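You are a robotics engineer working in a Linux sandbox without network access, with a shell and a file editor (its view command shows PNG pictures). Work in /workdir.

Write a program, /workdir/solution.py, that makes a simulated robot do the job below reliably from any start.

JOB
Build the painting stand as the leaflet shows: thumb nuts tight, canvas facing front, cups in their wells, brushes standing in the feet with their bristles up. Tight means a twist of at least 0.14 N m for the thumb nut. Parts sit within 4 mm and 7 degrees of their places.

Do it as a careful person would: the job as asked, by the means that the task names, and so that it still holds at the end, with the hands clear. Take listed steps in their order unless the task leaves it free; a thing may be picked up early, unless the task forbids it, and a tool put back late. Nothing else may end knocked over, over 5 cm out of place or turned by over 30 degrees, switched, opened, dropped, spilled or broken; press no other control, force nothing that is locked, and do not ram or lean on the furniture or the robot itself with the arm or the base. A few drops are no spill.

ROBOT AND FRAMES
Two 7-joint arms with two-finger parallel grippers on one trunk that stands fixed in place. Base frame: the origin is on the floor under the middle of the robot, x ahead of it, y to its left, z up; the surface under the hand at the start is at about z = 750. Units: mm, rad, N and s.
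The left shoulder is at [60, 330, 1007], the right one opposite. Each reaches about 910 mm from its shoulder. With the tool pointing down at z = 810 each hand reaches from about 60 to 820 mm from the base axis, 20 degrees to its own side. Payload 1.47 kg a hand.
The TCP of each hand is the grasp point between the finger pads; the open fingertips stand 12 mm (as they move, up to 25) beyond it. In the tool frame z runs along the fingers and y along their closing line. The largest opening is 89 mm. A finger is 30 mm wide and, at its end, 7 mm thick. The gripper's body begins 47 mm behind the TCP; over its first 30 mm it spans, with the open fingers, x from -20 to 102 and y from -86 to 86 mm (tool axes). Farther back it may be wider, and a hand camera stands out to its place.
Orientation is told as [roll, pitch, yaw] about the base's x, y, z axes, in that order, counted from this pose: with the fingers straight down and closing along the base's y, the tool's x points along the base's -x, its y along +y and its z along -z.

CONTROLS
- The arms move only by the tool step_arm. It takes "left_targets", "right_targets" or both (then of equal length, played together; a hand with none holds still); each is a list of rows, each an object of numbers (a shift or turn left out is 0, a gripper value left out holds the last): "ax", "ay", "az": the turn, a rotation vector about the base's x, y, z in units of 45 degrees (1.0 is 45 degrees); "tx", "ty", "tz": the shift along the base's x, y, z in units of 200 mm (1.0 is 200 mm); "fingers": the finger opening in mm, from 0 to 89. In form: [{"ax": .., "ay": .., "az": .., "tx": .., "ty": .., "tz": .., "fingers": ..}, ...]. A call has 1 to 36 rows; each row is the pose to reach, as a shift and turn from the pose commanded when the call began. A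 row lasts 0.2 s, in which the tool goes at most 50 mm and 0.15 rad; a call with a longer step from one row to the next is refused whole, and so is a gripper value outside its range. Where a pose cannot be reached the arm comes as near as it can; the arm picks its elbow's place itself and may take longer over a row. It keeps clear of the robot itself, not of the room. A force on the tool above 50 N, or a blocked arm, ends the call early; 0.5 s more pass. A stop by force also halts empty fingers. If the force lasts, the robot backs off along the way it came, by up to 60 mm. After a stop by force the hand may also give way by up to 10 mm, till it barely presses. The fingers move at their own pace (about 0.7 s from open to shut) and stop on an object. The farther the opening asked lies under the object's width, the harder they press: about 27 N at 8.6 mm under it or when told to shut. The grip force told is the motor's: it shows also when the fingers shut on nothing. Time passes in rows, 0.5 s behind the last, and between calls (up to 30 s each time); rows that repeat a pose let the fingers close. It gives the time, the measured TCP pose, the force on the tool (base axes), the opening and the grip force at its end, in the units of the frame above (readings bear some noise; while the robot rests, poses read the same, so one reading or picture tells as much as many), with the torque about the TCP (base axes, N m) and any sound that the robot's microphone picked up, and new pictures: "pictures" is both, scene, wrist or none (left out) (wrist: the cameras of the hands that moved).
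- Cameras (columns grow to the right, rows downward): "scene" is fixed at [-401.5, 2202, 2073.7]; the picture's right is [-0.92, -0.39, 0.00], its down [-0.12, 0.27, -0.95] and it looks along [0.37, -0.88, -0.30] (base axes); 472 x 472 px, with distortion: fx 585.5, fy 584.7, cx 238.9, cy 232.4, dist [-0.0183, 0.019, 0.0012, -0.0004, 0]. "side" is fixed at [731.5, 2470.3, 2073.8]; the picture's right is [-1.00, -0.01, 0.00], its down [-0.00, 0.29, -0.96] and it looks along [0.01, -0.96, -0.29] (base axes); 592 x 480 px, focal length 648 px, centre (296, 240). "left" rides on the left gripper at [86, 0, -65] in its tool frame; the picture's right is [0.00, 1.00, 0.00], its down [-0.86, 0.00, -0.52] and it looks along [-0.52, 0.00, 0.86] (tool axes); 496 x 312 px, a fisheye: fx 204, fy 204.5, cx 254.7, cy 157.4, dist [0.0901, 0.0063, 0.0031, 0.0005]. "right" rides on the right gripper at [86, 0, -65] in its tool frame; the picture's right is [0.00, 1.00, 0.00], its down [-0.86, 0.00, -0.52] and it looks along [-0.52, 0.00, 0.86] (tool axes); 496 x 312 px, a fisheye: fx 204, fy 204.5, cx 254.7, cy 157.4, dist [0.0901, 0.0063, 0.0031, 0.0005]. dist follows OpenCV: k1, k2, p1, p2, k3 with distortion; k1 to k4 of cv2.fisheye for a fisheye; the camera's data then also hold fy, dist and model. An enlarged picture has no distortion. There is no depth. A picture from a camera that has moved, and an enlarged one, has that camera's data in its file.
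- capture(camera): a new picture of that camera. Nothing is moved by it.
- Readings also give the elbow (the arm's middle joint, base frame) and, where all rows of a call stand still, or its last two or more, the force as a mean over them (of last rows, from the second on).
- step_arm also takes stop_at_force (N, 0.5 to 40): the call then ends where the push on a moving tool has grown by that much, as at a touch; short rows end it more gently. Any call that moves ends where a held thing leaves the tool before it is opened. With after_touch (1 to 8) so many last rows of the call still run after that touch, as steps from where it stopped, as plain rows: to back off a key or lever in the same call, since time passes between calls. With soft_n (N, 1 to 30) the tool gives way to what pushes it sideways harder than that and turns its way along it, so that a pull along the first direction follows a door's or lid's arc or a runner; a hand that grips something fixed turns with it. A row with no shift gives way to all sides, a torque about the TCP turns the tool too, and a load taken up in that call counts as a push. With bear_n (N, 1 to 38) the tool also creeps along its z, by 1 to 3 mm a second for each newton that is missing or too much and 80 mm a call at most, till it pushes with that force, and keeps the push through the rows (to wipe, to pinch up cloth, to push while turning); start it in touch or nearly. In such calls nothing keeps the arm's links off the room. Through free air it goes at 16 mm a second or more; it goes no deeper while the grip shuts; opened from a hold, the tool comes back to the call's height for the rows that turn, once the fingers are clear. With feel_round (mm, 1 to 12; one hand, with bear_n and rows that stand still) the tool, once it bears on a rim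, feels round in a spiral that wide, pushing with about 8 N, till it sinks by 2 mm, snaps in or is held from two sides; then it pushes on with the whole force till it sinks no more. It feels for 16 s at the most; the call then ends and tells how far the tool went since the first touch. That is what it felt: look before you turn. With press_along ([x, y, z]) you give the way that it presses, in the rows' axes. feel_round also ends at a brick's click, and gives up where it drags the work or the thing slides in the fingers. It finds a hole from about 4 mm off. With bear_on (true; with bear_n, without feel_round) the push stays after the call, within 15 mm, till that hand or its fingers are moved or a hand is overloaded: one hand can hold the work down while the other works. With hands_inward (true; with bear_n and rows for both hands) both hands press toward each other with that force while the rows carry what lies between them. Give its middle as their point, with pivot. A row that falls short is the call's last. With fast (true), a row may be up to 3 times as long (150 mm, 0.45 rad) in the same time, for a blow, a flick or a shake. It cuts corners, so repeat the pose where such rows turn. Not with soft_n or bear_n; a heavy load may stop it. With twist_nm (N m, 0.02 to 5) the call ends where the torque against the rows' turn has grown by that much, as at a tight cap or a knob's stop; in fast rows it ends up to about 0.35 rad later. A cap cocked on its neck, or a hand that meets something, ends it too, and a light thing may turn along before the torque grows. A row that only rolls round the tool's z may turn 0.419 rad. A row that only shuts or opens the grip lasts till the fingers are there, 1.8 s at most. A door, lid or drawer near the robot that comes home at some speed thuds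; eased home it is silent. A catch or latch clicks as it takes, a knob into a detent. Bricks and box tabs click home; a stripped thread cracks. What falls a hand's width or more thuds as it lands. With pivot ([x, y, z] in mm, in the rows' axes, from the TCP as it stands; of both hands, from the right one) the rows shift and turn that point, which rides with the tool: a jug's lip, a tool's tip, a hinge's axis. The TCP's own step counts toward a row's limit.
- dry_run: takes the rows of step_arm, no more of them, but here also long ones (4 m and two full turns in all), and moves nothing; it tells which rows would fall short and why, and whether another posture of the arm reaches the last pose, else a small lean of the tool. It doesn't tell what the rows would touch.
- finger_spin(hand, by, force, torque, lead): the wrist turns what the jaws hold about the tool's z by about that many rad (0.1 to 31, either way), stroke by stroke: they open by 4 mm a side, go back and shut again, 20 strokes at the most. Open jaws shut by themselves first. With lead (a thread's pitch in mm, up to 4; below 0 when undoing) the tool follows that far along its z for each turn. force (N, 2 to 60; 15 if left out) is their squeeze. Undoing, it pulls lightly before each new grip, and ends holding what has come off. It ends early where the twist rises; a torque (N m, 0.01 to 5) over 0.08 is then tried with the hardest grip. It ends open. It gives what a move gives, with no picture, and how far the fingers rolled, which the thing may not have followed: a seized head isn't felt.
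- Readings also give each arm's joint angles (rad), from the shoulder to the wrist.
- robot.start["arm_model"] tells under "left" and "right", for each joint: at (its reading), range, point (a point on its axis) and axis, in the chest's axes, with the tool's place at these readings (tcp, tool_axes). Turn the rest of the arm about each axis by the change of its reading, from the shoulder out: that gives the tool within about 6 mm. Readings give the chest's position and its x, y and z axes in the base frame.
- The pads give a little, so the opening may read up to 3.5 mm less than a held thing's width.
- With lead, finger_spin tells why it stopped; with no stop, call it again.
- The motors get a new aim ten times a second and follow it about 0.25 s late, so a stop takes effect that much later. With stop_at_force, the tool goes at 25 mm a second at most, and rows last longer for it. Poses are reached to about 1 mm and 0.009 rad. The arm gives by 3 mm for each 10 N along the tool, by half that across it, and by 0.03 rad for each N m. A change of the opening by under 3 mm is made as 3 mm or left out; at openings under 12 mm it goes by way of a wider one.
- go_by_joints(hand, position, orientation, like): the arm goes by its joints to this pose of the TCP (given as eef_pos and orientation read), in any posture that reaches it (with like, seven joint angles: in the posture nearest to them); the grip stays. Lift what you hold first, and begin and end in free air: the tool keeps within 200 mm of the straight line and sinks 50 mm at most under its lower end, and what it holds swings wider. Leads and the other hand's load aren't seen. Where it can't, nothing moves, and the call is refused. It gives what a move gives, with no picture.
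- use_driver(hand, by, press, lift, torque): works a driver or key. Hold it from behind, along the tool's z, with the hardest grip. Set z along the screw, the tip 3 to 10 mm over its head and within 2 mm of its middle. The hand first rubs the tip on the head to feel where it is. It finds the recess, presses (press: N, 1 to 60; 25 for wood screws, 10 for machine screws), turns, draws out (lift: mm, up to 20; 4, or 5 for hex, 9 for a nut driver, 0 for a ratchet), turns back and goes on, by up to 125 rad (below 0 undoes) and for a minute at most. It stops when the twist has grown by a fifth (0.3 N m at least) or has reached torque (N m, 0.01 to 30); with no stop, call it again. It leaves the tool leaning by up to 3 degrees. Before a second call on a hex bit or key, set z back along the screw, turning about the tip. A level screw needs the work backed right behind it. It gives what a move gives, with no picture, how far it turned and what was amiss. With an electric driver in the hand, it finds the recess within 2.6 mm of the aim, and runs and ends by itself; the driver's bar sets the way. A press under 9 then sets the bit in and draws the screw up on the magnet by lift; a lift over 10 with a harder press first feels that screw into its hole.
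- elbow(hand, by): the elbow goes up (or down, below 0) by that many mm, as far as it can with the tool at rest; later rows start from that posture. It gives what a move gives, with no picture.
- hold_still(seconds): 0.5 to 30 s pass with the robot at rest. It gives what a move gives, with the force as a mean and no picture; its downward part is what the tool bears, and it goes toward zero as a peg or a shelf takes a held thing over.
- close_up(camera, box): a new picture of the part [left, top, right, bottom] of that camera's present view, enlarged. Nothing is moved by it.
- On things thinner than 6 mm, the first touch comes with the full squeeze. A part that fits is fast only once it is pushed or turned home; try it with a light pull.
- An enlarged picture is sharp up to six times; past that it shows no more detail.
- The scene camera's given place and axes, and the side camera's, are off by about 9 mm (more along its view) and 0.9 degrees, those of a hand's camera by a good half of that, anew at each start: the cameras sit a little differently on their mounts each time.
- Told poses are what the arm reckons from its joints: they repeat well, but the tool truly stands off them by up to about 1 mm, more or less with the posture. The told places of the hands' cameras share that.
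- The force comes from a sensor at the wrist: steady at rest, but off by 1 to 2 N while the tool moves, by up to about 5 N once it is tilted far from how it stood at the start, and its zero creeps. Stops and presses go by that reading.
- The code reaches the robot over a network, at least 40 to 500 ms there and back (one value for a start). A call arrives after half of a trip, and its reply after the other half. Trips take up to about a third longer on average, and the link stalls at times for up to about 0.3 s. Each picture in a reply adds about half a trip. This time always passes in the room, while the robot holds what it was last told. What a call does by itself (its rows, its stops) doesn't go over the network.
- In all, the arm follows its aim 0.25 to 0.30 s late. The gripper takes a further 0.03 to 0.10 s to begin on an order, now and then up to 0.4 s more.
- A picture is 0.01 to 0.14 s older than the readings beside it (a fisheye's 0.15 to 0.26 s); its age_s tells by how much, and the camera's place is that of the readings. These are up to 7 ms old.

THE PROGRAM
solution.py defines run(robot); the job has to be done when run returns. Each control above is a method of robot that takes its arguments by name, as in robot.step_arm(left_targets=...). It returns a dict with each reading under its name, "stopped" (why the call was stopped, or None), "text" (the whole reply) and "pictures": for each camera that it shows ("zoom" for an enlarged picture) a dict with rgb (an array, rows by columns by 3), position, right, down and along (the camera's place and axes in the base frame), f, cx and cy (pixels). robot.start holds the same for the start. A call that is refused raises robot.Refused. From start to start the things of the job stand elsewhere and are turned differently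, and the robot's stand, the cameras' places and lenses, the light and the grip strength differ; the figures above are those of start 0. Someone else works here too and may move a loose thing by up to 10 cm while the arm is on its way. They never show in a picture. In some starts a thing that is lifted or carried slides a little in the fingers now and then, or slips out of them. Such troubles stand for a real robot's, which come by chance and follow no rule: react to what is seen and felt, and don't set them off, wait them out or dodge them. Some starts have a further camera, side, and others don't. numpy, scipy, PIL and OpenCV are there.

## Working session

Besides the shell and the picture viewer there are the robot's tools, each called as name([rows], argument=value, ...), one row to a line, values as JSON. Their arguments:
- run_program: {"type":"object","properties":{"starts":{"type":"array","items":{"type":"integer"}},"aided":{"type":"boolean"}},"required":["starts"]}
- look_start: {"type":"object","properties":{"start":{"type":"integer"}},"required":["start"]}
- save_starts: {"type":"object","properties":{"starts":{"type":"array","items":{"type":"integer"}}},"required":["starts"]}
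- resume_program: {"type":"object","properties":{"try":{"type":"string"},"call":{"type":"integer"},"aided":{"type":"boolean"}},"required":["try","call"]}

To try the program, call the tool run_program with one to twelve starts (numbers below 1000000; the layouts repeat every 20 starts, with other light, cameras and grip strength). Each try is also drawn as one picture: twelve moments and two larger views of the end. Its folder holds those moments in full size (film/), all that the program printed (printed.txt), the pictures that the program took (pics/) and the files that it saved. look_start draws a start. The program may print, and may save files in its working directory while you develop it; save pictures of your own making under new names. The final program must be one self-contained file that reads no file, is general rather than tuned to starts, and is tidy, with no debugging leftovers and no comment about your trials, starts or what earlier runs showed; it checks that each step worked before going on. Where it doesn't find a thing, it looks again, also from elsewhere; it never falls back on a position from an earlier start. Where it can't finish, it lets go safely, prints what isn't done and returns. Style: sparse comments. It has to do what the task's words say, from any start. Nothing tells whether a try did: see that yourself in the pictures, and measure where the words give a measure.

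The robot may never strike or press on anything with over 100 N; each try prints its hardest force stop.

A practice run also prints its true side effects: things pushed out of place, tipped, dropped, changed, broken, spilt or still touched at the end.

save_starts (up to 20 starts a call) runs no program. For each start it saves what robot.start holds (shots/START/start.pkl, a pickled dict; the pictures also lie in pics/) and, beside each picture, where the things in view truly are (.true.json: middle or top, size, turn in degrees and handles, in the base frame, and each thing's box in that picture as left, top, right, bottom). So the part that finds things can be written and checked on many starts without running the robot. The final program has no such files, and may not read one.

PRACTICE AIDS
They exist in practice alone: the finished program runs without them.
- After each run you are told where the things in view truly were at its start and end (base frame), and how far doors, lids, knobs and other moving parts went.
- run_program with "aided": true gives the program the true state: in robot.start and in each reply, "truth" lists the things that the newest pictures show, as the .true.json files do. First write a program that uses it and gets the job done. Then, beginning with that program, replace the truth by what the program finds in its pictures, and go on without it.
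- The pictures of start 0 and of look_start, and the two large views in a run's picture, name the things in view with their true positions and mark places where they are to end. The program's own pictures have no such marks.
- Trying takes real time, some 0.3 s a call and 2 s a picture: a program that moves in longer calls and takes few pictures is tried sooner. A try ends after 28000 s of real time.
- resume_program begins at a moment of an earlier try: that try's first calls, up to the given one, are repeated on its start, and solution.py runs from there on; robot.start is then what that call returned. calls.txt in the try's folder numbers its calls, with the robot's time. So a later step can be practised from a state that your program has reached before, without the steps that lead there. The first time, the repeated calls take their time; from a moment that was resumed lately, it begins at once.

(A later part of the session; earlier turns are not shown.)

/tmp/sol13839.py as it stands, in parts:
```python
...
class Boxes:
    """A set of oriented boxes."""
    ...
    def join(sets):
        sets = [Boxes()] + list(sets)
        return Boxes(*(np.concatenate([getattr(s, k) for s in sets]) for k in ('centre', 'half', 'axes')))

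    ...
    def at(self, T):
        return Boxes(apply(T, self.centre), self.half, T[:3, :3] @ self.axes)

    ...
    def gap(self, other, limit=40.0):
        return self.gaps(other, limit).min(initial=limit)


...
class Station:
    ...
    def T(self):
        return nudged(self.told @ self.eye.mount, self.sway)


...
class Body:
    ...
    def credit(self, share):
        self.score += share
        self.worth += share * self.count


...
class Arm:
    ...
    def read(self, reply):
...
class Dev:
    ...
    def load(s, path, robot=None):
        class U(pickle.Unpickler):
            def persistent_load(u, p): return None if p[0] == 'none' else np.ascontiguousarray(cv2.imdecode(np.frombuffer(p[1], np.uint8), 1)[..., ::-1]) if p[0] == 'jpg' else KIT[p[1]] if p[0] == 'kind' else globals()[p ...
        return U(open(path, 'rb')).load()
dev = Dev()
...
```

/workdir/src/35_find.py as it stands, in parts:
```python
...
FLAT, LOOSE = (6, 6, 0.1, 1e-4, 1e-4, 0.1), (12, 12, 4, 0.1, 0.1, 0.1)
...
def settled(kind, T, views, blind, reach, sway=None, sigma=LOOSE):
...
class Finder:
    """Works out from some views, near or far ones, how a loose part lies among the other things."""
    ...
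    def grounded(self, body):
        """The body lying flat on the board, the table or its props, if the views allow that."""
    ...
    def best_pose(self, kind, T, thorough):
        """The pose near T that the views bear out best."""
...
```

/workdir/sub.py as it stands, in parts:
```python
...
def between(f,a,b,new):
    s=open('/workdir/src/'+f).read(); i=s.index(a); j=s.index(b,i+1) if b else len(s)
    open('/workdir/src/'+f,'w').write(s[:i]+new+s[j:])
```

View /workdir/v/a.png

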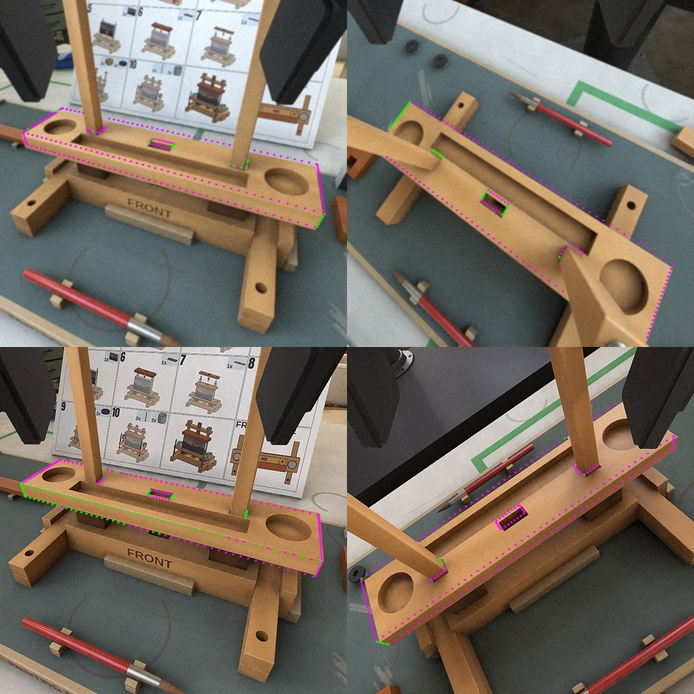

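```bash
cd /workdir && cat > e.py <<'E'
from sub import *
between('35_find.py','class Finder:','    def grounded(','''class Finder:
    """Works out from some views, near or far ones, how a loose part lies among the other things.
    Seen from near by, it may be threaded on them."""

    def __init__(self, rig, views, others, near):
        self.views, self.ground, self.near = views, rig.ground, near
        self.blind, self.bed = rig.hiding + others, rig.bed + others
        self.firm = rig.bed if near else self.bed

    def settle(self, kind, T, reach, flat=False):
        """The fit that begins at T, marked down as far as the part would float or sink into something."""
        sway = (0.8, 0.003) if self.near else (0.6, 0.0015) if flat else (0.4, 0.0007)
        body = settled(kind, T, self.views, self.blind, reach, sway, FLAT if flat else LOOSE)
        solid = kind.solid.at(body.T)
        floats, sinks = solid.gap(self.bed) - kind.perch - 6, -solid.gap(self.firm)
        body.credit(-0.025 * max(floats, 2 * sinks if self.near else sinks - 3, 0))
        body.flat = flat
        return body

''')
E
PYTHONPATH=. python3 e.py; cat > t_k3.py <<'E'
exec(open('/workdir/off.py').read())
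for f in sys.argv[1:]:
    rig,part,views=dev.load(f)
    others=Boxes.join(p.kind.opaque.at(p.T) for p in rig.parts if p is not part)
    b=Finder(rig,views,others,True).best_pose(part.kind,part.T,True)
    print(f[5:-12],part.kind.name,b.T[:3,3],b.T[2,:3],b.T[:3,2],'%.2f/%.2f'%(b.score,min(b.lead/(b.count+1),9)),b.flat)
E
python3 t_k3.py runs/026_start2/k0771_inspect.pkl runs/026_start6/k0514_inspect.pkl runs/026_start5/k0346_inspect.pkl runs/026_start5/k0352_inspect.pkl; for s in 3 9 14 16 5; do echo "--- $s"; awk '/===== right brush/{on=1} on' runs/026_start$s/log.txt | grep -vE "\] (lifted|watched|measure|off|down|gripped|   feel|=====|wiggled)" | sed -E 's/ +/ /g; s/\[ /[/g; s/ [0-9]+s c[0-9]+\]/]/' | cut -c1-150; done
```

```text
026_start2/k0771 ledge [567.7   19.77 830.41] [-0.  0.  1.] [ 0. -0.  1.] 0.93/0.20 False
026_start6/k0514 ledge [419.69  19.73 830.5 ] [-0. -0.  1.] [0. 0. 1.] 0.95/0.20 False
026_start5/k0346 post [657.31 -26.38 741.1 ] [-0.95 -0.31 -0.  ] [-0.  1. -0.] -1.55/9.00 False
026_start5/k0352 post [657.31 -26.38 735.1 ] [-0.95 -0.31 -0.  ] [-0.  1. -0.] -1.85/9.00 False
--- 3
[987] plan brush left direct cost 7.89 tip [3. -0. -9.] w 7.20 pick z [-0. -0. -1.] put z [1. 0. 0.] x [-0. 0. 1.] up [-1. 0. 0.] [0. -0. 1.]
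[995] take brush [0.46 -1.38 0.01 -0.22 0.02 -0.41] 0.67
[1004] DROP brush aimed at [668. 111. 816.] w 0.00
[1004] TROUBLE right brush dropped on purpose
[1005] search brush [667.81 110.83 762.03]
[1021] found brush [665.49 113.06 753.63] [1. -0. 0.] 0.82 0.18 True True
[1026] after canvas [1.04 -0.7 -0.47 1.81 -6.02 1.53] [0.66, 0.63, 0.63] [0.81, 0.92, 0.79, 0.85, 0.64, 0.44, 0.63, 0.8, 0.77, 0.78, 0.88] [-16.26 -0.
[1030] after left cup [-0.22 0.11 0.3 -3.22 -16.62 -0.2 ] [0.93] [0.76, 0.89, 0.71, 0.82, 0.89, 0.0, 0.78, 0.0] [-7.05 102.41 82.52]
[1035] after right cup [0.09 0.97 -1.45 -7.46 -6.19 -0.12] [0.84, 0.73, 0.73] [0.4, 0.86, 0.46, 0.86, 0.81, 0.85, 0.0] [-5.56 -100.98 80.75]
[1041] after left brush [-0.38 -0.57 0.55 0.39 14.96 0.21] [0.85, 0.85, 0.85] [0.48, 0.78, 0.0, 0.9, 0.6, 0.0] [-64.36 99.78 70.68]
[1041] push brush left [665.49 113.06 753.63] [3.01 64.93 0. ] [15.26 -92.75 0. ] [-1. 0.05 -0. 0.05 1. 0. -0. -0. -1. ]
[1047] pushed 93.86 [0. 0.3 0.1]
[1057] inspect brush [1.53 41.54 0.02 -0. -0. -3112.37] 0.71 0.06 True [1. -0. -0.]
[1063] inspect brush [-3.42 1.36 -0.01 -0. 0. 32.32] 0.73 0.06 True [1. -0. 0.]
[1063] push brush left [669.51 26.27 753.62] [8.09 64.49 0. ] [26.66 -44.64 0. ] [-0.12 -0.96 -0.26 -0.99 0.12 0. 0.03 0.26 -0.97]
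[1069] pushed 52.50 [0.2 -0.3 0.4]
[1082] inspect brush [0. 0. -12. 0. 0. 0.] -1.06 inf False [1. -0. 0.]
[1082] search brush [674. -12.35 762.03]
[1104] found brush [668.63 17.09 753.63] [1. -0. -0.] 0.84 0.15 True True
[1104] push brush left [668.63 17.09 753.63] [8.95 64.38 0. ] [26.07 -44.99 0. ] [-0.13 -0.96 -0.26 -0.99 0.14 0. 0.04 0.26 -0.97]
[1112] pushed 51.94 [0.2 0.1 0.1]
[1126] inspect brush [0. 0. -12. 0. 0. 0.] -1.06 inf False [1. -0. -0.]
[1126] search brush [674. -22.01 762.03]
[1148] found brush [669.24 1.18 753.63] [1. -0. -0.] 0.90 0.19 True True
[1148] push brush right [669.24 1.18 753.63] [9.67 64.28 0. ] [25.56 -45.28 0. ] [-0.99 0.15 0. 0.14 0.96 0.26 0.04 0.26 -0.97]
[1153] pushed 51.75 [0.1 1.3 2.7]
[1163] inspect brush [-0.29 34.75 0.02 0. 0. -3037.5 ] 0.71 0.55 True [1. 0. 0.]
[1170] inspect brush [0.65 38.46 0.02 0. 0.01 -3035.27] 0.74 0.08 True [1. -0. 0.]
[1170] plan brush right direct cost 8.30 tip [0. 3. 21.] w 7.20 pick z [0. 0. -1.] put z [-0. 1. -0.] x [-0. 0. 1.] up [-0. -1. 0.] [0. -0. 1.]
[1175] take brush [-0.64 -2.31 0.05 -0.19 0.04 1.19] 0.59
[1213] TROUBLE right brush the brush has slid too far in the fingers
[1229] set down [0.01 0.47 -14.01 0. -0. 15.59] 0.69
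[1233] after canvas [1.01 -0.51 -0.44 -0.49 -6.67 -2.97] [0.68, 0.68, 0.68] [0.77, 0.93, 0.71, 0.79, 0.66, 0.63, 0.65, 0.81, 0.73, 0.79, 0.82] [-16.28
[1237] after left cup [-0.21 0.09 0.29 -6.94 -18.86 -0.13] [0.92] [0.76, 0.89, 0.75, 0.82, 0.89, 0.0, 0.78, 0.0] [-7.01 102.49 82.45]
[1242] after right cup [0.59 -0.34 -0.75 0.33 -10.14 0.05] [0.93] [0.0, 0.9, 0.66, 0.91, 0.0, 0.51, 0.0] [-4.94 -102.03 81.17]
[1248] after left brush [-0.73 -0.64 1.04 -0.91 14.87 -0.06] [0.9] [0.5, 0.8, 0.0, 0.91, 0.6, 0.0] [-64.82 99.49 71.07]
[1248] plan brush left direct cost 6.69 tip [3. -0. -9.] w 7.20 pick z [0. 0. -1.] put z [1. 0. 0.] x [-0. 0. 1.] up [-1. 0. 0.] [0. -0. 1.]
[1254] take brush [-0.08 -0.41 0.02 0.02 -0. -6.48] 0.72
[1259] TROUBLE right brush the left arm finds no free way
[1271] set down [0.14 -1.11 0. -0. 0. 7.48] 0.64
[1278] after canvas [1.04 -0.54 -0.48 0.24 -5.95 -1.78] [0.65, 0.65, 0.65] [0.8, 0.92, 0.69, 0.8, 0.68, 0.64, 0.58, 0.81, 0.78, 0.8, 0.84] [-16.27 -0.
[1282] after left cup [-1.34 0.13 -1.18 13.23 32.25 -0.1 ] [0.92] [0.77, 0.86, 0.72, 0.76, 0.87, 0.0, 0.83, 0.0] [-8.23 102.5 80.97]
[1287] after right cup [0.61 -0.04 -0.5 22.96 -5.54 0.07] [0.92] [0.0, 0.91, 0.67, 0.91, 0.0, 0.55, 0.0] [-4.88 -101.72 81.45]
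[1293] after left brush [-0.54 -0.58 0.88 0.08 14.77 0.22] [0.82, 0.81, 0.81] [0.45, 0.8, 0.0, 0.9, 0.57, 0.0] [-64.7 99.55 70.89]
[1293] plan brush right direct cost 7.08 tip [0. 3. 1.] w 7.20 pick z [-0. -0. -1.] put z [-0. 1. -0.] x [-0. 0. 1.] up [0. -1. -0.] [0. -0. 1.]
[1299] take brush [-0.02 1.25 -0.01 0.06 -0.02 -4.92] 0.75
[1334] descent True left 10.23 home 0.00 [0.3 -0.2 0.9] [0.08 0.01 0.04]
[1344] descent True left 9.93 home 0.00 [0.1 -0.1 0.4] [0.09 0.01 0.01]
[1364] descent True left 9.25 home 0.00 [0.1 -0.1 1.2] [0.04 0.02 0.02]
[1377] descent True left 8.97 home 0.00 [0.1 0. 0.2] [0.12 0. -0.01]
[1391] descent True left 7.30 home 0.00 [0.8 0.2 0.5] [0.09 -0.01 0.02]
[1409] descent True left 7.00 home 0.00 [1. 0.3 1.4] [0.12 -0.03 0.02]
[1430] descent True left 8.29 home 0.00 [0.6 -0.4 0.5] [0.09 0. 0.03]
[1454] descent True left 7.71 home 0.00 [0. -0.1 0.8] [0.1 0. -0.04]
[1460] TROUBLE right brush the right brush does not go in
[1476] set down [4.38 -3.02 -6. 0. -0. -20.42] 0.69
[1481] after canvas [1.19 -1.39 -1.02 7.69 -11.74 9.98] [0.64, 0.64, 0.64] [0.79, 0.92, 0.75, 0.88, 0.74, 0.83, 0.8, 0.78, 0.7, 0.71, 0.79] [-15.85 -1
[1485] after left cup [-0.39 -0.02 -0. 5.35 -10.1 0.04] [0.93] [0.73, 0.81, 0.75, 0.83, 0.88, 0.0, 0.83, 0.0] [-6.08 102.11 82.27]
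[1490] after right cup [-0.13 0.52 -1.26 -7.24 -15.53 -0.06] [0.77, 0.78, 0.83] [0.26, 0.87, 0.52, 0.0, 0.82, 0.69, 0.0] [-5.06 -101.36 80.67]
[1496] after left brush [-0.53 -0.59 0.65 0.05 11.9 0.01] [0.89] [0.45, 0.74, 0.0, 0.89, 0.84, 0.0] [-64.69 99.22 70.64]
[1496] STOPPED the right brush could not be built in
--- 9
[922] push brush left [770.02 272.68 753.46] [2. 64.97 0. ] [13.01 -17.74 0. ] [-0.97 0.03 -0.26 0.03 1. -0. 0.26 -0.01 -0.97]
[931] pushed 22.36 [-0.5 0. -0.6]
[942] inspect brush [-3.83 37.15 0. 0. 0. -3037.05] 0.59 0.17 True [1. 0. 0.]
[948] inspect brush [-5.15 15.1 0. 0.01 -0. 102.17] 0.70 0.03 True [1. -0. -0.]
[948] push brush left [769.77 273.61 753.46] [1.1 64.99 0. ] [6.51 -33.37 0. ] [-0.98 -0. -0.18 0.03 0.98 -0.18 0.18 -0.19 -0.97]
[954] pushed 34.25 [-0.7 -0.2 -0.2]
[965] inspect brush [-1.86 2.97 0.01 -0. 0. 29.99] 0.92 0.10 True [1. -0. 0.]
[965] push brush left [770.24 247.26 753.46] [-2.56 -64.95 0. ] [-1.92 147.99 0. ] [0.04 0.97 -0.26 1. -0.04 0. -0.01 -0.26 -0.97]
[970] pushed 140.06 [-0.1 0.2 2.2]
[980] inspect brush [0. 0. -12. 0. 0. 0.] -1.06 inf False [1. -0. 0.]
[980] search brush [774.62 384.73 761.86]
[1019] found brush [764.43 298.04 753.46] [1. 0. -0.] 0.74 0.08 True False
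[1029] inspect brush [0.17 -39.84 0. 0. 0. -3126.1 ] 0.83 0.13 True [1. -0. -0.]
[1029] push brush left [764.6 258.21 753.47] [0.12 -65. 0. ] [9.65 93.5 0. ] [-0. 0.97 -0.26 1. 0. 0. 0. -0.26 -0.97]
[1034] pushed 93.38 [-0.7 -0.8 0.4]
[1043] inspect brush [0. 0. -12. 0. 0. 0.] -1.06 inf False [1. -0. -0.]
[1043] search brush [768.96 347.56 761.86]
[1082] found brush [759.04 246.64 762.28] [1. -0. 0.02] 0.64 0.10 False False
[1091] inspect brush [6.6 38.78 -8.81 2.4 -35.79 -3114.95] 0.67 0.10 True [1. 0. -0.]
[1098] inspect brush [6.28 30.86 -8.81 2.41 -35.8 -3114.52] 0.60 0.10 True [1. 0. -0.]
[1098] push brush left [765.33 277.49 753.47] [-1.42 -64.98 0. ] [11.87 93.25 0. ] [0.02 0.97 -0.26 1. -0.02 0. -0.01 -0.26 -0.97]
[1104] pushed 93.41 [-0.8 -0.9 0.3]
[1114] inspect brush [0. 0. -12. 0. 0. 0.] -1.06 inf False [1. 0. -0.]
[1114] search brush [770.14 366.61 761.86]
[1153] found brush [764.48 306.59 753.46] [1. 0. 0.] 0.73 0.05 True False
[1163] inspect brush [0.34 -39.53 0. 0. 0. -3127.32] 0.80 0.13 True [1. -0. -0.]
[1170] inspect brush [1. -39.3 0.01 0. 0. -3126.41] 0.68 0.10 True [1. -0. -0.]
[1170] push brush left [765.48 267.29 753.47] [0.19 -65. 0. ] [5.29 51.73 0. ] [-0. 0.97 -0.26 1. 0. 0. 0. -0.26 -0.97]
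[1176] pushed 52.73 [-0.7 -0.9 -0.2]
[1185] inspect brush [0. 0. -12. 0. 0. 0.] -1.06 inf False [1. -0. -0.]
[1185] search brush [767.41 314.98 761.86]
[1224] found brush [764.35 301.46 753.46] [1. 0. 0.] 0.68 0.05 True False
[1234] inspect brush [0.28 -34.3 0.01 2213.92 -12.1 -2213.89] 0.80 0.09 True [0. -1. 0.]
[1234] push brush left [764.63 267.16 753.47] [0.13 -65. 0. ] [12.67 31.55 0. ] [-0. 0.97 -0.26 1. 0. 0. 0. -0.26 -0.97]
[1239] pushed 33.90 [-0.7 -0.8 0.2]
[1248] inspect brush [0. 0. -12. 0. 0. 0.] -1.06 inf False [0. -1. 0.]
[1248] search brush [769.7 294.75 761.86]
[1288] found brush [764.42 306.82 753.46] [1. 0. -0.] 0.70 0.01 True False
[1298] inspect brush [0.17 -39.84 0. 0. 0. -3126.22] 0.81 0.11 True [1. -0. -0.]
[1298] push brush left [764.6 266.98 753.47] [0.12 -65. 0. ] [9.83 12.63 0. ] [-0. 0.97 -0.26 1. 0. 0. 0. -0.26 -0.97]
[1303] pushed 16.01 [-0.4 -0.6 0.4]
[1306] STOPPED the right brush could not be built in
--- 14
[638] push brush right [688.12 16.82 753.25] [-4.31 -64.86 0. ] [-12.37 18.2 0. ] [0.08 0.98 -0.18 0.98 -0.05 0.18 0.17 -0.19 -0.97]
[646] pushed 21.55 [1.2 0.6 0.6]
[660] inspect brush [5.2 -2.37 0.77 41.02 328.35 25.71] 0.87 0.12 False [0.95 0.32 0. ]
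[660] push brush right [688.41 28.87 754.02] [-7.8 -64.54 0. ] [-8.27 13.7 0. ] [0.13 0.97 -0.18 0.98 -0.1 0.18 0.16 -0.2 -0.97]
[668] pushed 16.23 [1.3 0.2 0.4]
[682] inspect brush [2.03 -1.56 -0.75 -46.8 -327.59 38.79] 0.79 0.07 True [1. -0. 0.]
[691] inspect brush [1.49 -2.52 0.84 18.61 92.24 39.29] 0.86 0.14 False [0.91 0.41 -0. ]
[691] push brush right [686.93 36.2 754.85] [-8.49 -64.45 0. ] [-4. 15.49 0. ] [0.13 0.99 0. 0.99 -0.13 0. -0. -0. -1. ]
[699] pushed 15.70 [1.3 0. 0.7]
[713] inspect brush [1.06 -10.34 -1.59 -48.67 -422.18 77.05] 0.76 0.07 True [1. -0. 0.]
[722] inspect brush [1.06 -10.74 -1.58 -48.85 -422.15 76.21] 0.77 0.18 True [1. -0. 0.]
[722] push brush right [686.26 36.92 753.28] [-4.74 -64.83 0. ] [-0.51 15.99 0. ] [-1. 0.07 0. 0.07 1. 0. 0. -0. -1. ]
[730] pushed 15.36 [1.1 -0.3 1.5]
[742] inspect brush [1.4 -8.75 0.02 -0. 0. -12. ] 0.73 0.10 True [1. 0. 0.]
[751] inspect brush [1.06 -9.04 0.04 -0.01 0. -12.47] 0.74 0.10 True [1. 0. 0.]
[751] push brush right [687.07 39.86 753.28] [-5.69 -64.75 0. ] [3.06 15.71 0. ] [0.1 0.98 -0.18 0.98 -0.07 0.18 0.17 -0.2 -0.97]
[760] pushed 15.74 [1.6 0.9 0.5]
[774] inspect brush [-0.1 -0.88 0.02 -0. 0. -17.87] 0.75 0.07 True [1. -0. 0.]
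[782] inspect brush [-0.14 -1.43 0.03 -0. 0. -18. ] 0.79 0.12 True [1. -0. 0.]
[782] push brush right [688.07 50.3 753.28] [-5.69 -64.75 0. ] [-4.67 15.3 0. ] [-1. 0.09 0. 0.09 1. 0. 0. -0. -1. ]
[790] pushed 15.70 [1.8 0.4 1.3]
[803] inspect brush [1.48 -8.3 0.01 -0. 0. 27.23] 0.79 0.18 True [1. -0. 0.]
[810] inspect brush [1.39 -8.66 0.74 -12.33 -70.46 25.75] 0.81 0.15 False [1. -0.07 0.01]
[810] push brush right [687.74 52.96 753.98] [-5.83 -64.76 0. ] [-8.68 13.44 0. ] [0.09 1. 0. 0.96 -0.09 0.26 0.26 -0.02 -0.97]
[818] pushed 16.09 [2.2 0.3 0.1]
[831] inspect brush [3.12 -9.59 -0.72 13.21 70.3 49.45] 0.72 0.11 True [1. -0. 0.]
[838] inspect brush [3.66 -3.15 0.48 36.72 225.28 51.33] 0.76 0.08 False [0.99 0.16 -0.01]
[838] push brush right [688.14 59.58 754.47] [-5.74 -64.77 0. ] [-8.7 13.43 0. ] [0.09 1. 0. 0.96 -0.09 0.26 0.26 -0.02 -0.97]
[846] pushed 15.80 [2. 0.1 0.3]
[849] STOPPED the right brush could not be built in
--- 16
[930] plan brush right direct cost 4.01 tip [-1. -4. -15.] w 7.20 pick z [-0. 0.79 -0.61] put z [0.16 0.59 -0.79] x [-0.21 -0.77 -0.61] up [-0.26 -0.9
[939] take brush [0.66 0.5 -0.06 -0.19 0. -3.11] 0.98
[948] DROP brush aimed at [781. -153. 846.] w 0.00
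[948] TROUBLE right brush dropped on purpose
[949] search brush [775.1 -153.35 761.89]
[988] found brush [774.71 -152.24 764.34] [1. -0. 0.07] 0.80 0.14 False True
[994] after left cup [0.81 -0.16 -1.95 -11.56 -37.81 -0.1 ] [0.9] [0.81, 0.87, 0.69, 0.91, 0.0, 0.77, 0.0] [-6.07 102.21 80.2 ]
[1000] after right cup [0.77 -0.12 -0.03 -6.17 17.93 -0.08] [0.82, 0.81, 0.81] [0.48, 0.87, 0.68, 0.0, 0.65, 0.0] [-5.23 -101.85 82.36]
[1006] after left brush [-1.37 -0.54 1.89 -1.68 14.38 -0.12] [0.89] [0.71, 0.86, 0.16, 0.91, 0.57, 0.0] [-65.4 99.24 71.85]
[1006] plan brush right direct cost 5.83 tip [-2. -2. -28.] w 7.20 pick z [0.06 0.55 -0.83] put z [0.56 0.56 -0.61] x [-0.43 -0.43 -0.79] up [-0.71 -0
[1013] take brush [0.92 0.06 -0.82 1.35 1.52 18.42] 0.26
[1013] TROUBLE right brush the brush is not where it was
[1013] search brush [774.71 -152.24 761.89]
[1052] found brush [781.85 -150.65 753.49] [1. -0. 0.] 0.90 0.22 True True
[1058] after left cup [1.3 -0.77 0.69 -36.34 -47.36 -0.31] [0.96] [0.81, 0.88, 0.68, 0.89, 0.0, 0.77, 0.0] [-5.49 101.62 82.83]
[1064] after right cup [0.81 -0.05 -0.07 -6.11 18.36 0.01] [0.84, 0.84, 0.82] [0.42, 0.87, 0.8, 0.0, 0.66, 0.0] [-5.23 -101.74 82.31]
[1070] after left brush [-1.33 -0.55 1.8 -1.5 15. 0.31] [0.9] [0.7, 0.88, 0.18, 0.87, 0.57, 0.0] [-65.35 99.23 71.74]
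[1070] push brush right [781.85 -150.65 753.49] [-3.63 -64.9 0. ] [-2.45 15.81 0. ] [0.06 1. 0. 1. -0.06 0. 0. 0. -1. ]
[1079] pushed 15.86 [-1.8 0.3 0.5]
[1088] inspect brush [1.61 -0.81 0.02 -0. 0. 14.62] 0.86 0.15 True [1. 0. 0.]
[1088] push brush right [782.9 -139.68 753.51] [-3.95 -64.88 0. ] [-3.26 21.76 0. ] [0.06 1. 0. 1. -0.06 0. 0. 0. -1. ]
[1094] pushed 21.73 [-1.5 0. 1.7]
[1103] inspect brush [0.99 -17.05 0. -0. 0. 29.75] 0.90 0.19 True [1. 0. 0.]
[1103] push brush right [783.18 -139.07 753.5 ] [-3.97 -64.88 0. ] [34.46 38.94 0. ] [0.06 1. 0. 0.96 -0.06 0.26 0.26 -0.02 -0.97]
[1109] pushed 52.33 [-1.7 0.4 1.2]
[1119] inspect brush [0. 0. -12. 0. 0. 0.] -1.06 inf False [1. 0. 0.]
[1119] search brush [775.1 -103.97 761.89]
[1159] found brush [784. -131.17 753.49] [1. 0. 0.] 0.89 0.26 True True
[1159] push brush right [784. -131.17 753.49] [-0.92 -64.99 0. ] [-18.24 92.21 0. ] [0.98 -0.03 0.18 0. -0.98 -0.18 0.19 0.18 -0.97]
[1166] pushed 94.55 [-2.3 0.8 1.4]
[1176] inspect brush [0. 0. -12. 0. 0. 0.] -1.06 inf False [1. 0. 0.]
[1176] search brush [775.1 -44.25 761.89]
[1216] found brush [784.76 -87.91 760.47] [1. -0. 0.] 0.82 0.18 True True
[1216] plan brush right direct cost 4.29 tip [-2. -3. -25.] w 7.20 pick z [0.15 0.78 -0.61] put z [0.31 0.53 -0.79] x [-0.4 -0.69 -0.61] up [-0.5 -0.8
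[1221] take brush [2.77 -1.96 0.03 0.04 -0.01 -41.47] 0.24
[1221] TROUBLE right brush the brush is not where it was
[1221] search brush [775.1 -87.91 761.89]
[1260] found brush [790.46 -83.01 753.48] [1. -0. 0.] 0.92 0.29 True True
[1266] after left cup [1.3 -0.7 0.62 -33.3 -48.6 -0.3 ] [0.94] [0.8, 0.87, 0.69, 0.89, 0.0, 0.77, 0.0] [-5.54 101.68 82.78]
[1272] after right cup [0.79 -0.08 -0.06 -4.77 19.57 -0.15] [0.84, 0.85, 0.85] [0.53, 0.87, 0.61, 0.0, 0.69, 0.0] [-5.24 -101.83 82.3 ]
[1278] after left brush [-1.59 -0.61 2.24 -1.48 15.03 0.27] [0.91] [0.69, 0.85, 0.24, 0.92, 0.57, 0.0] [-65.63 99.15 72.18]
[1278] push brush right [790.46 -83.01 753.48] [-11.91 -63.9 0. ] [-7.37 14.2 0. ] [0.95 -0.18 0.26 -0.18 -0.98 0. 0.25 -0.05 -0.97]
[1287] pushed 16.35 [-1.8 0.5 1.2]
[1290] STOPPED the right brush could not be built in
--- 5
[1593] push brush left [672.85 69.27 753.29] [1.2 64.99 0. ] [13.22 -17.58 0. ] [-1. 0.02 -0. 0.02 1. -0. 0. 0. -1. ]
[1601] pushed 21.43 [0.6 -0.1 0.5]
[1611] inspect brush [-2.27 1.96 0.02 -0. 0. 28.11] 0.80 0.05 True [1. -0. 0.]
[1611] push brush left [675.66 57.12 753.3 ] [-5.11 -64.8 0. ] [15.18 30.42 0. ] [-1. 0.08 -0. 0.08 1. -0. 0. -0. -1. ]
[1617] pushed 33.57 [0.5 -0.2 0.4]
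[1627] inspect brush [-5.38 -3.36 -0.63 -30.24 2.13 -97.24] 0.58 0.05 False [1. 0. 0.03]
[1634] inspect brush [-6.01 -15.4 0.01 -0. 0. -90.25] 0.65 0.08 True [1. -0. 0.]
[1634] push brush left [676.93 68.81 753.3 ] [-4.87 -64.82 0. ] [14.8 16.27 0. ] [0.07 1. -0. 1. -0.07 0. 0. -0. -1. ]
[1640] pushed 22.50 [0.3 0.1 0.2]
[1650] inspect brush [1.83 -3.44 4.11 -81.16 -46.65 -243.75] 0.56 0.33 False [1. -0.05 0.08]
[1657] inspect brush [7.38 16.1 0.02 0. 0.01 2913.3 ] 0.71 0.01 True [1. -0. -0.]
[1657] plan brush left direct cost 7.59 tip [2. -1. -20.] w 7.20 pick z [-0. -0. -1.] put z [0.87 -0.5 0. ] x [-0. 0. 1.] up [-0.87 0.5 -0. ] [0. -0. 
[1662] take brush [-0.03 -0.35 0.15 -0.48 0.1 1.86] 0.74
[1671] DROP brush aimed at [677. -19. 812.] w 0.00
[1671] TROUBLE right brush dropped on purpose
[1672] search brush [674.36 -18.95 761.69]
[1692] found brush [694.21 -63.64 753.29] [1. -0. 0.] 0.88 0.07 True True
[1698] after left brush [-0.55 -1.75 2.31 -4.04 3.52 -0.82] [0.91] [0.78, 0.93] [-64.63 97.89 72.19]
[1698] push brush left [694.21 -63.64 753.29] [-14.33 -63.4 0. ] [25.09 212.52 0. ] [0.23 0.96 -0.18 0.96 -0.2 0.18 0.14 -0.22 -0.97]
[1705] pushed 214.02 [0.6 -0.4 0.7]
[1716] inspect brush [0. 0. -12. 0. 0. 0.] -1.06 inf False [1. -0. 0.]
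[1716] search brush [674.36 145.61 761.69]
[1732] found brush [703.26 -4.32 753.29] [1. -0. 0.] 0.92 0.03 True False
[1742] inspect brush [0.68 -1.1 0.01 0. -0. -8.06] 0.95 0.14 True [1. -0. 0.]
[1742] push brush left [703.94 -5.42 753.3 ] [-9.44 -64.31 0. ] [19.95 213.07 0. ] [0.16 0.97 -0.18 0.98 -0.13 0.18 0.15 -0.21 -0.97]
[1750] pushed 214.37 [-0.4 -0.3 0.7]
[1761] inspect brush [0. 0. -12. 0. 0. 0.] -1.06 inf False [1. -0. 0.]
[1761] search brush [674.36 203.64 761.69]
[1777] found brush [705.34 8.03 753.29] [1. -0. 0.] 0.92 0.49 True True
[1777] push brush left [705.34 8.03 753.29] [-5.48 -64.77 0. ] [-4.36 213.96 0. ] [0.1 0.98 -0.18 0.98 -0.07 0.18 0.17 -0.2 -0.97]
[1783] pushed 213.67 [0.3 -0.4 0.8]
[1794] inspect brush [0. 0. -12. 0. 0. 0.] -1.06 inf False [1. -0. 0.]
[1794] search brush [674.36 213.39 761.69]
[1812] found brush [705.26 10.33 753.29] [1. -0. 0.] 0.89 0.25 True True
[1812] push brush left [705.26 10.33 753.29] [4.08 64.87 0. ] [-22.57 -25.43 0. ] [-0.06 -1. 0. -0.96 0.06 -0.26 0.26 -0.02 -0.97]
[1817] pushed 34.32 [0.3 0. 0.3]
[1820] STOPPED the right brush could not be built in
```

```bash
cd /workdir && ls && wc -l src/*.py
```

```text
build.py
d0000_after.jpg
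d0000_x.jpg
dev.py
dims.py
dr.py
e.py
e0.py
e1.py
e2.py
e3.py
e4.py
e5.py
explib.py
f1.txt
f2.txt
fake.py
h1.py
h2.py
h3.py
lg.sh
lost.py
mont.py
off.py
p.py
pics
rect.py
rigs
runs
shots
slips.py
sm.py
solution.py
src
src_015
src_016
src_017
src_018
src_024
src_025
src_026
src_026a
start0
sub.py
t_all.sh
t_beam.py
t_c.py
t_cup.py
t_drop.py
t_f.py
t_fat.py
t_grp.py
t_h.py
t_i.py
t_k.py
t_k2.py
t_k3.py
t_nut.py
t_p.py
t_plan.py
t_q.py
t_r.py
t_rec.py
t_rim.py
t_see.py
t_u.py
t_watch.py
t_way.py
tl.py
tx.py
v
vv.py
   172 src/00_head.py
   120 src/10_shape.py
   131 src/15_kinds.py
    25 src/20_paint.py
   214 src/30_fit.py
   309 src/35_find.py
   138 src/36_hunt.py
   145 src/40_kin.py
   125 src/45_arm.py
   375 src/50_plan.py
   285 src/60_look.py
   258 src/70_act.py
   325 src/75_shift.py
   358 src/80_job.py
  2980 total
run 025 done (drop harness). (use 21:13 as deadline)
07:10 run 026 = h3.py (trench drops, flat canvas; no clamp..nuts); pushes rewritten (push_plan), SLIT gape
```

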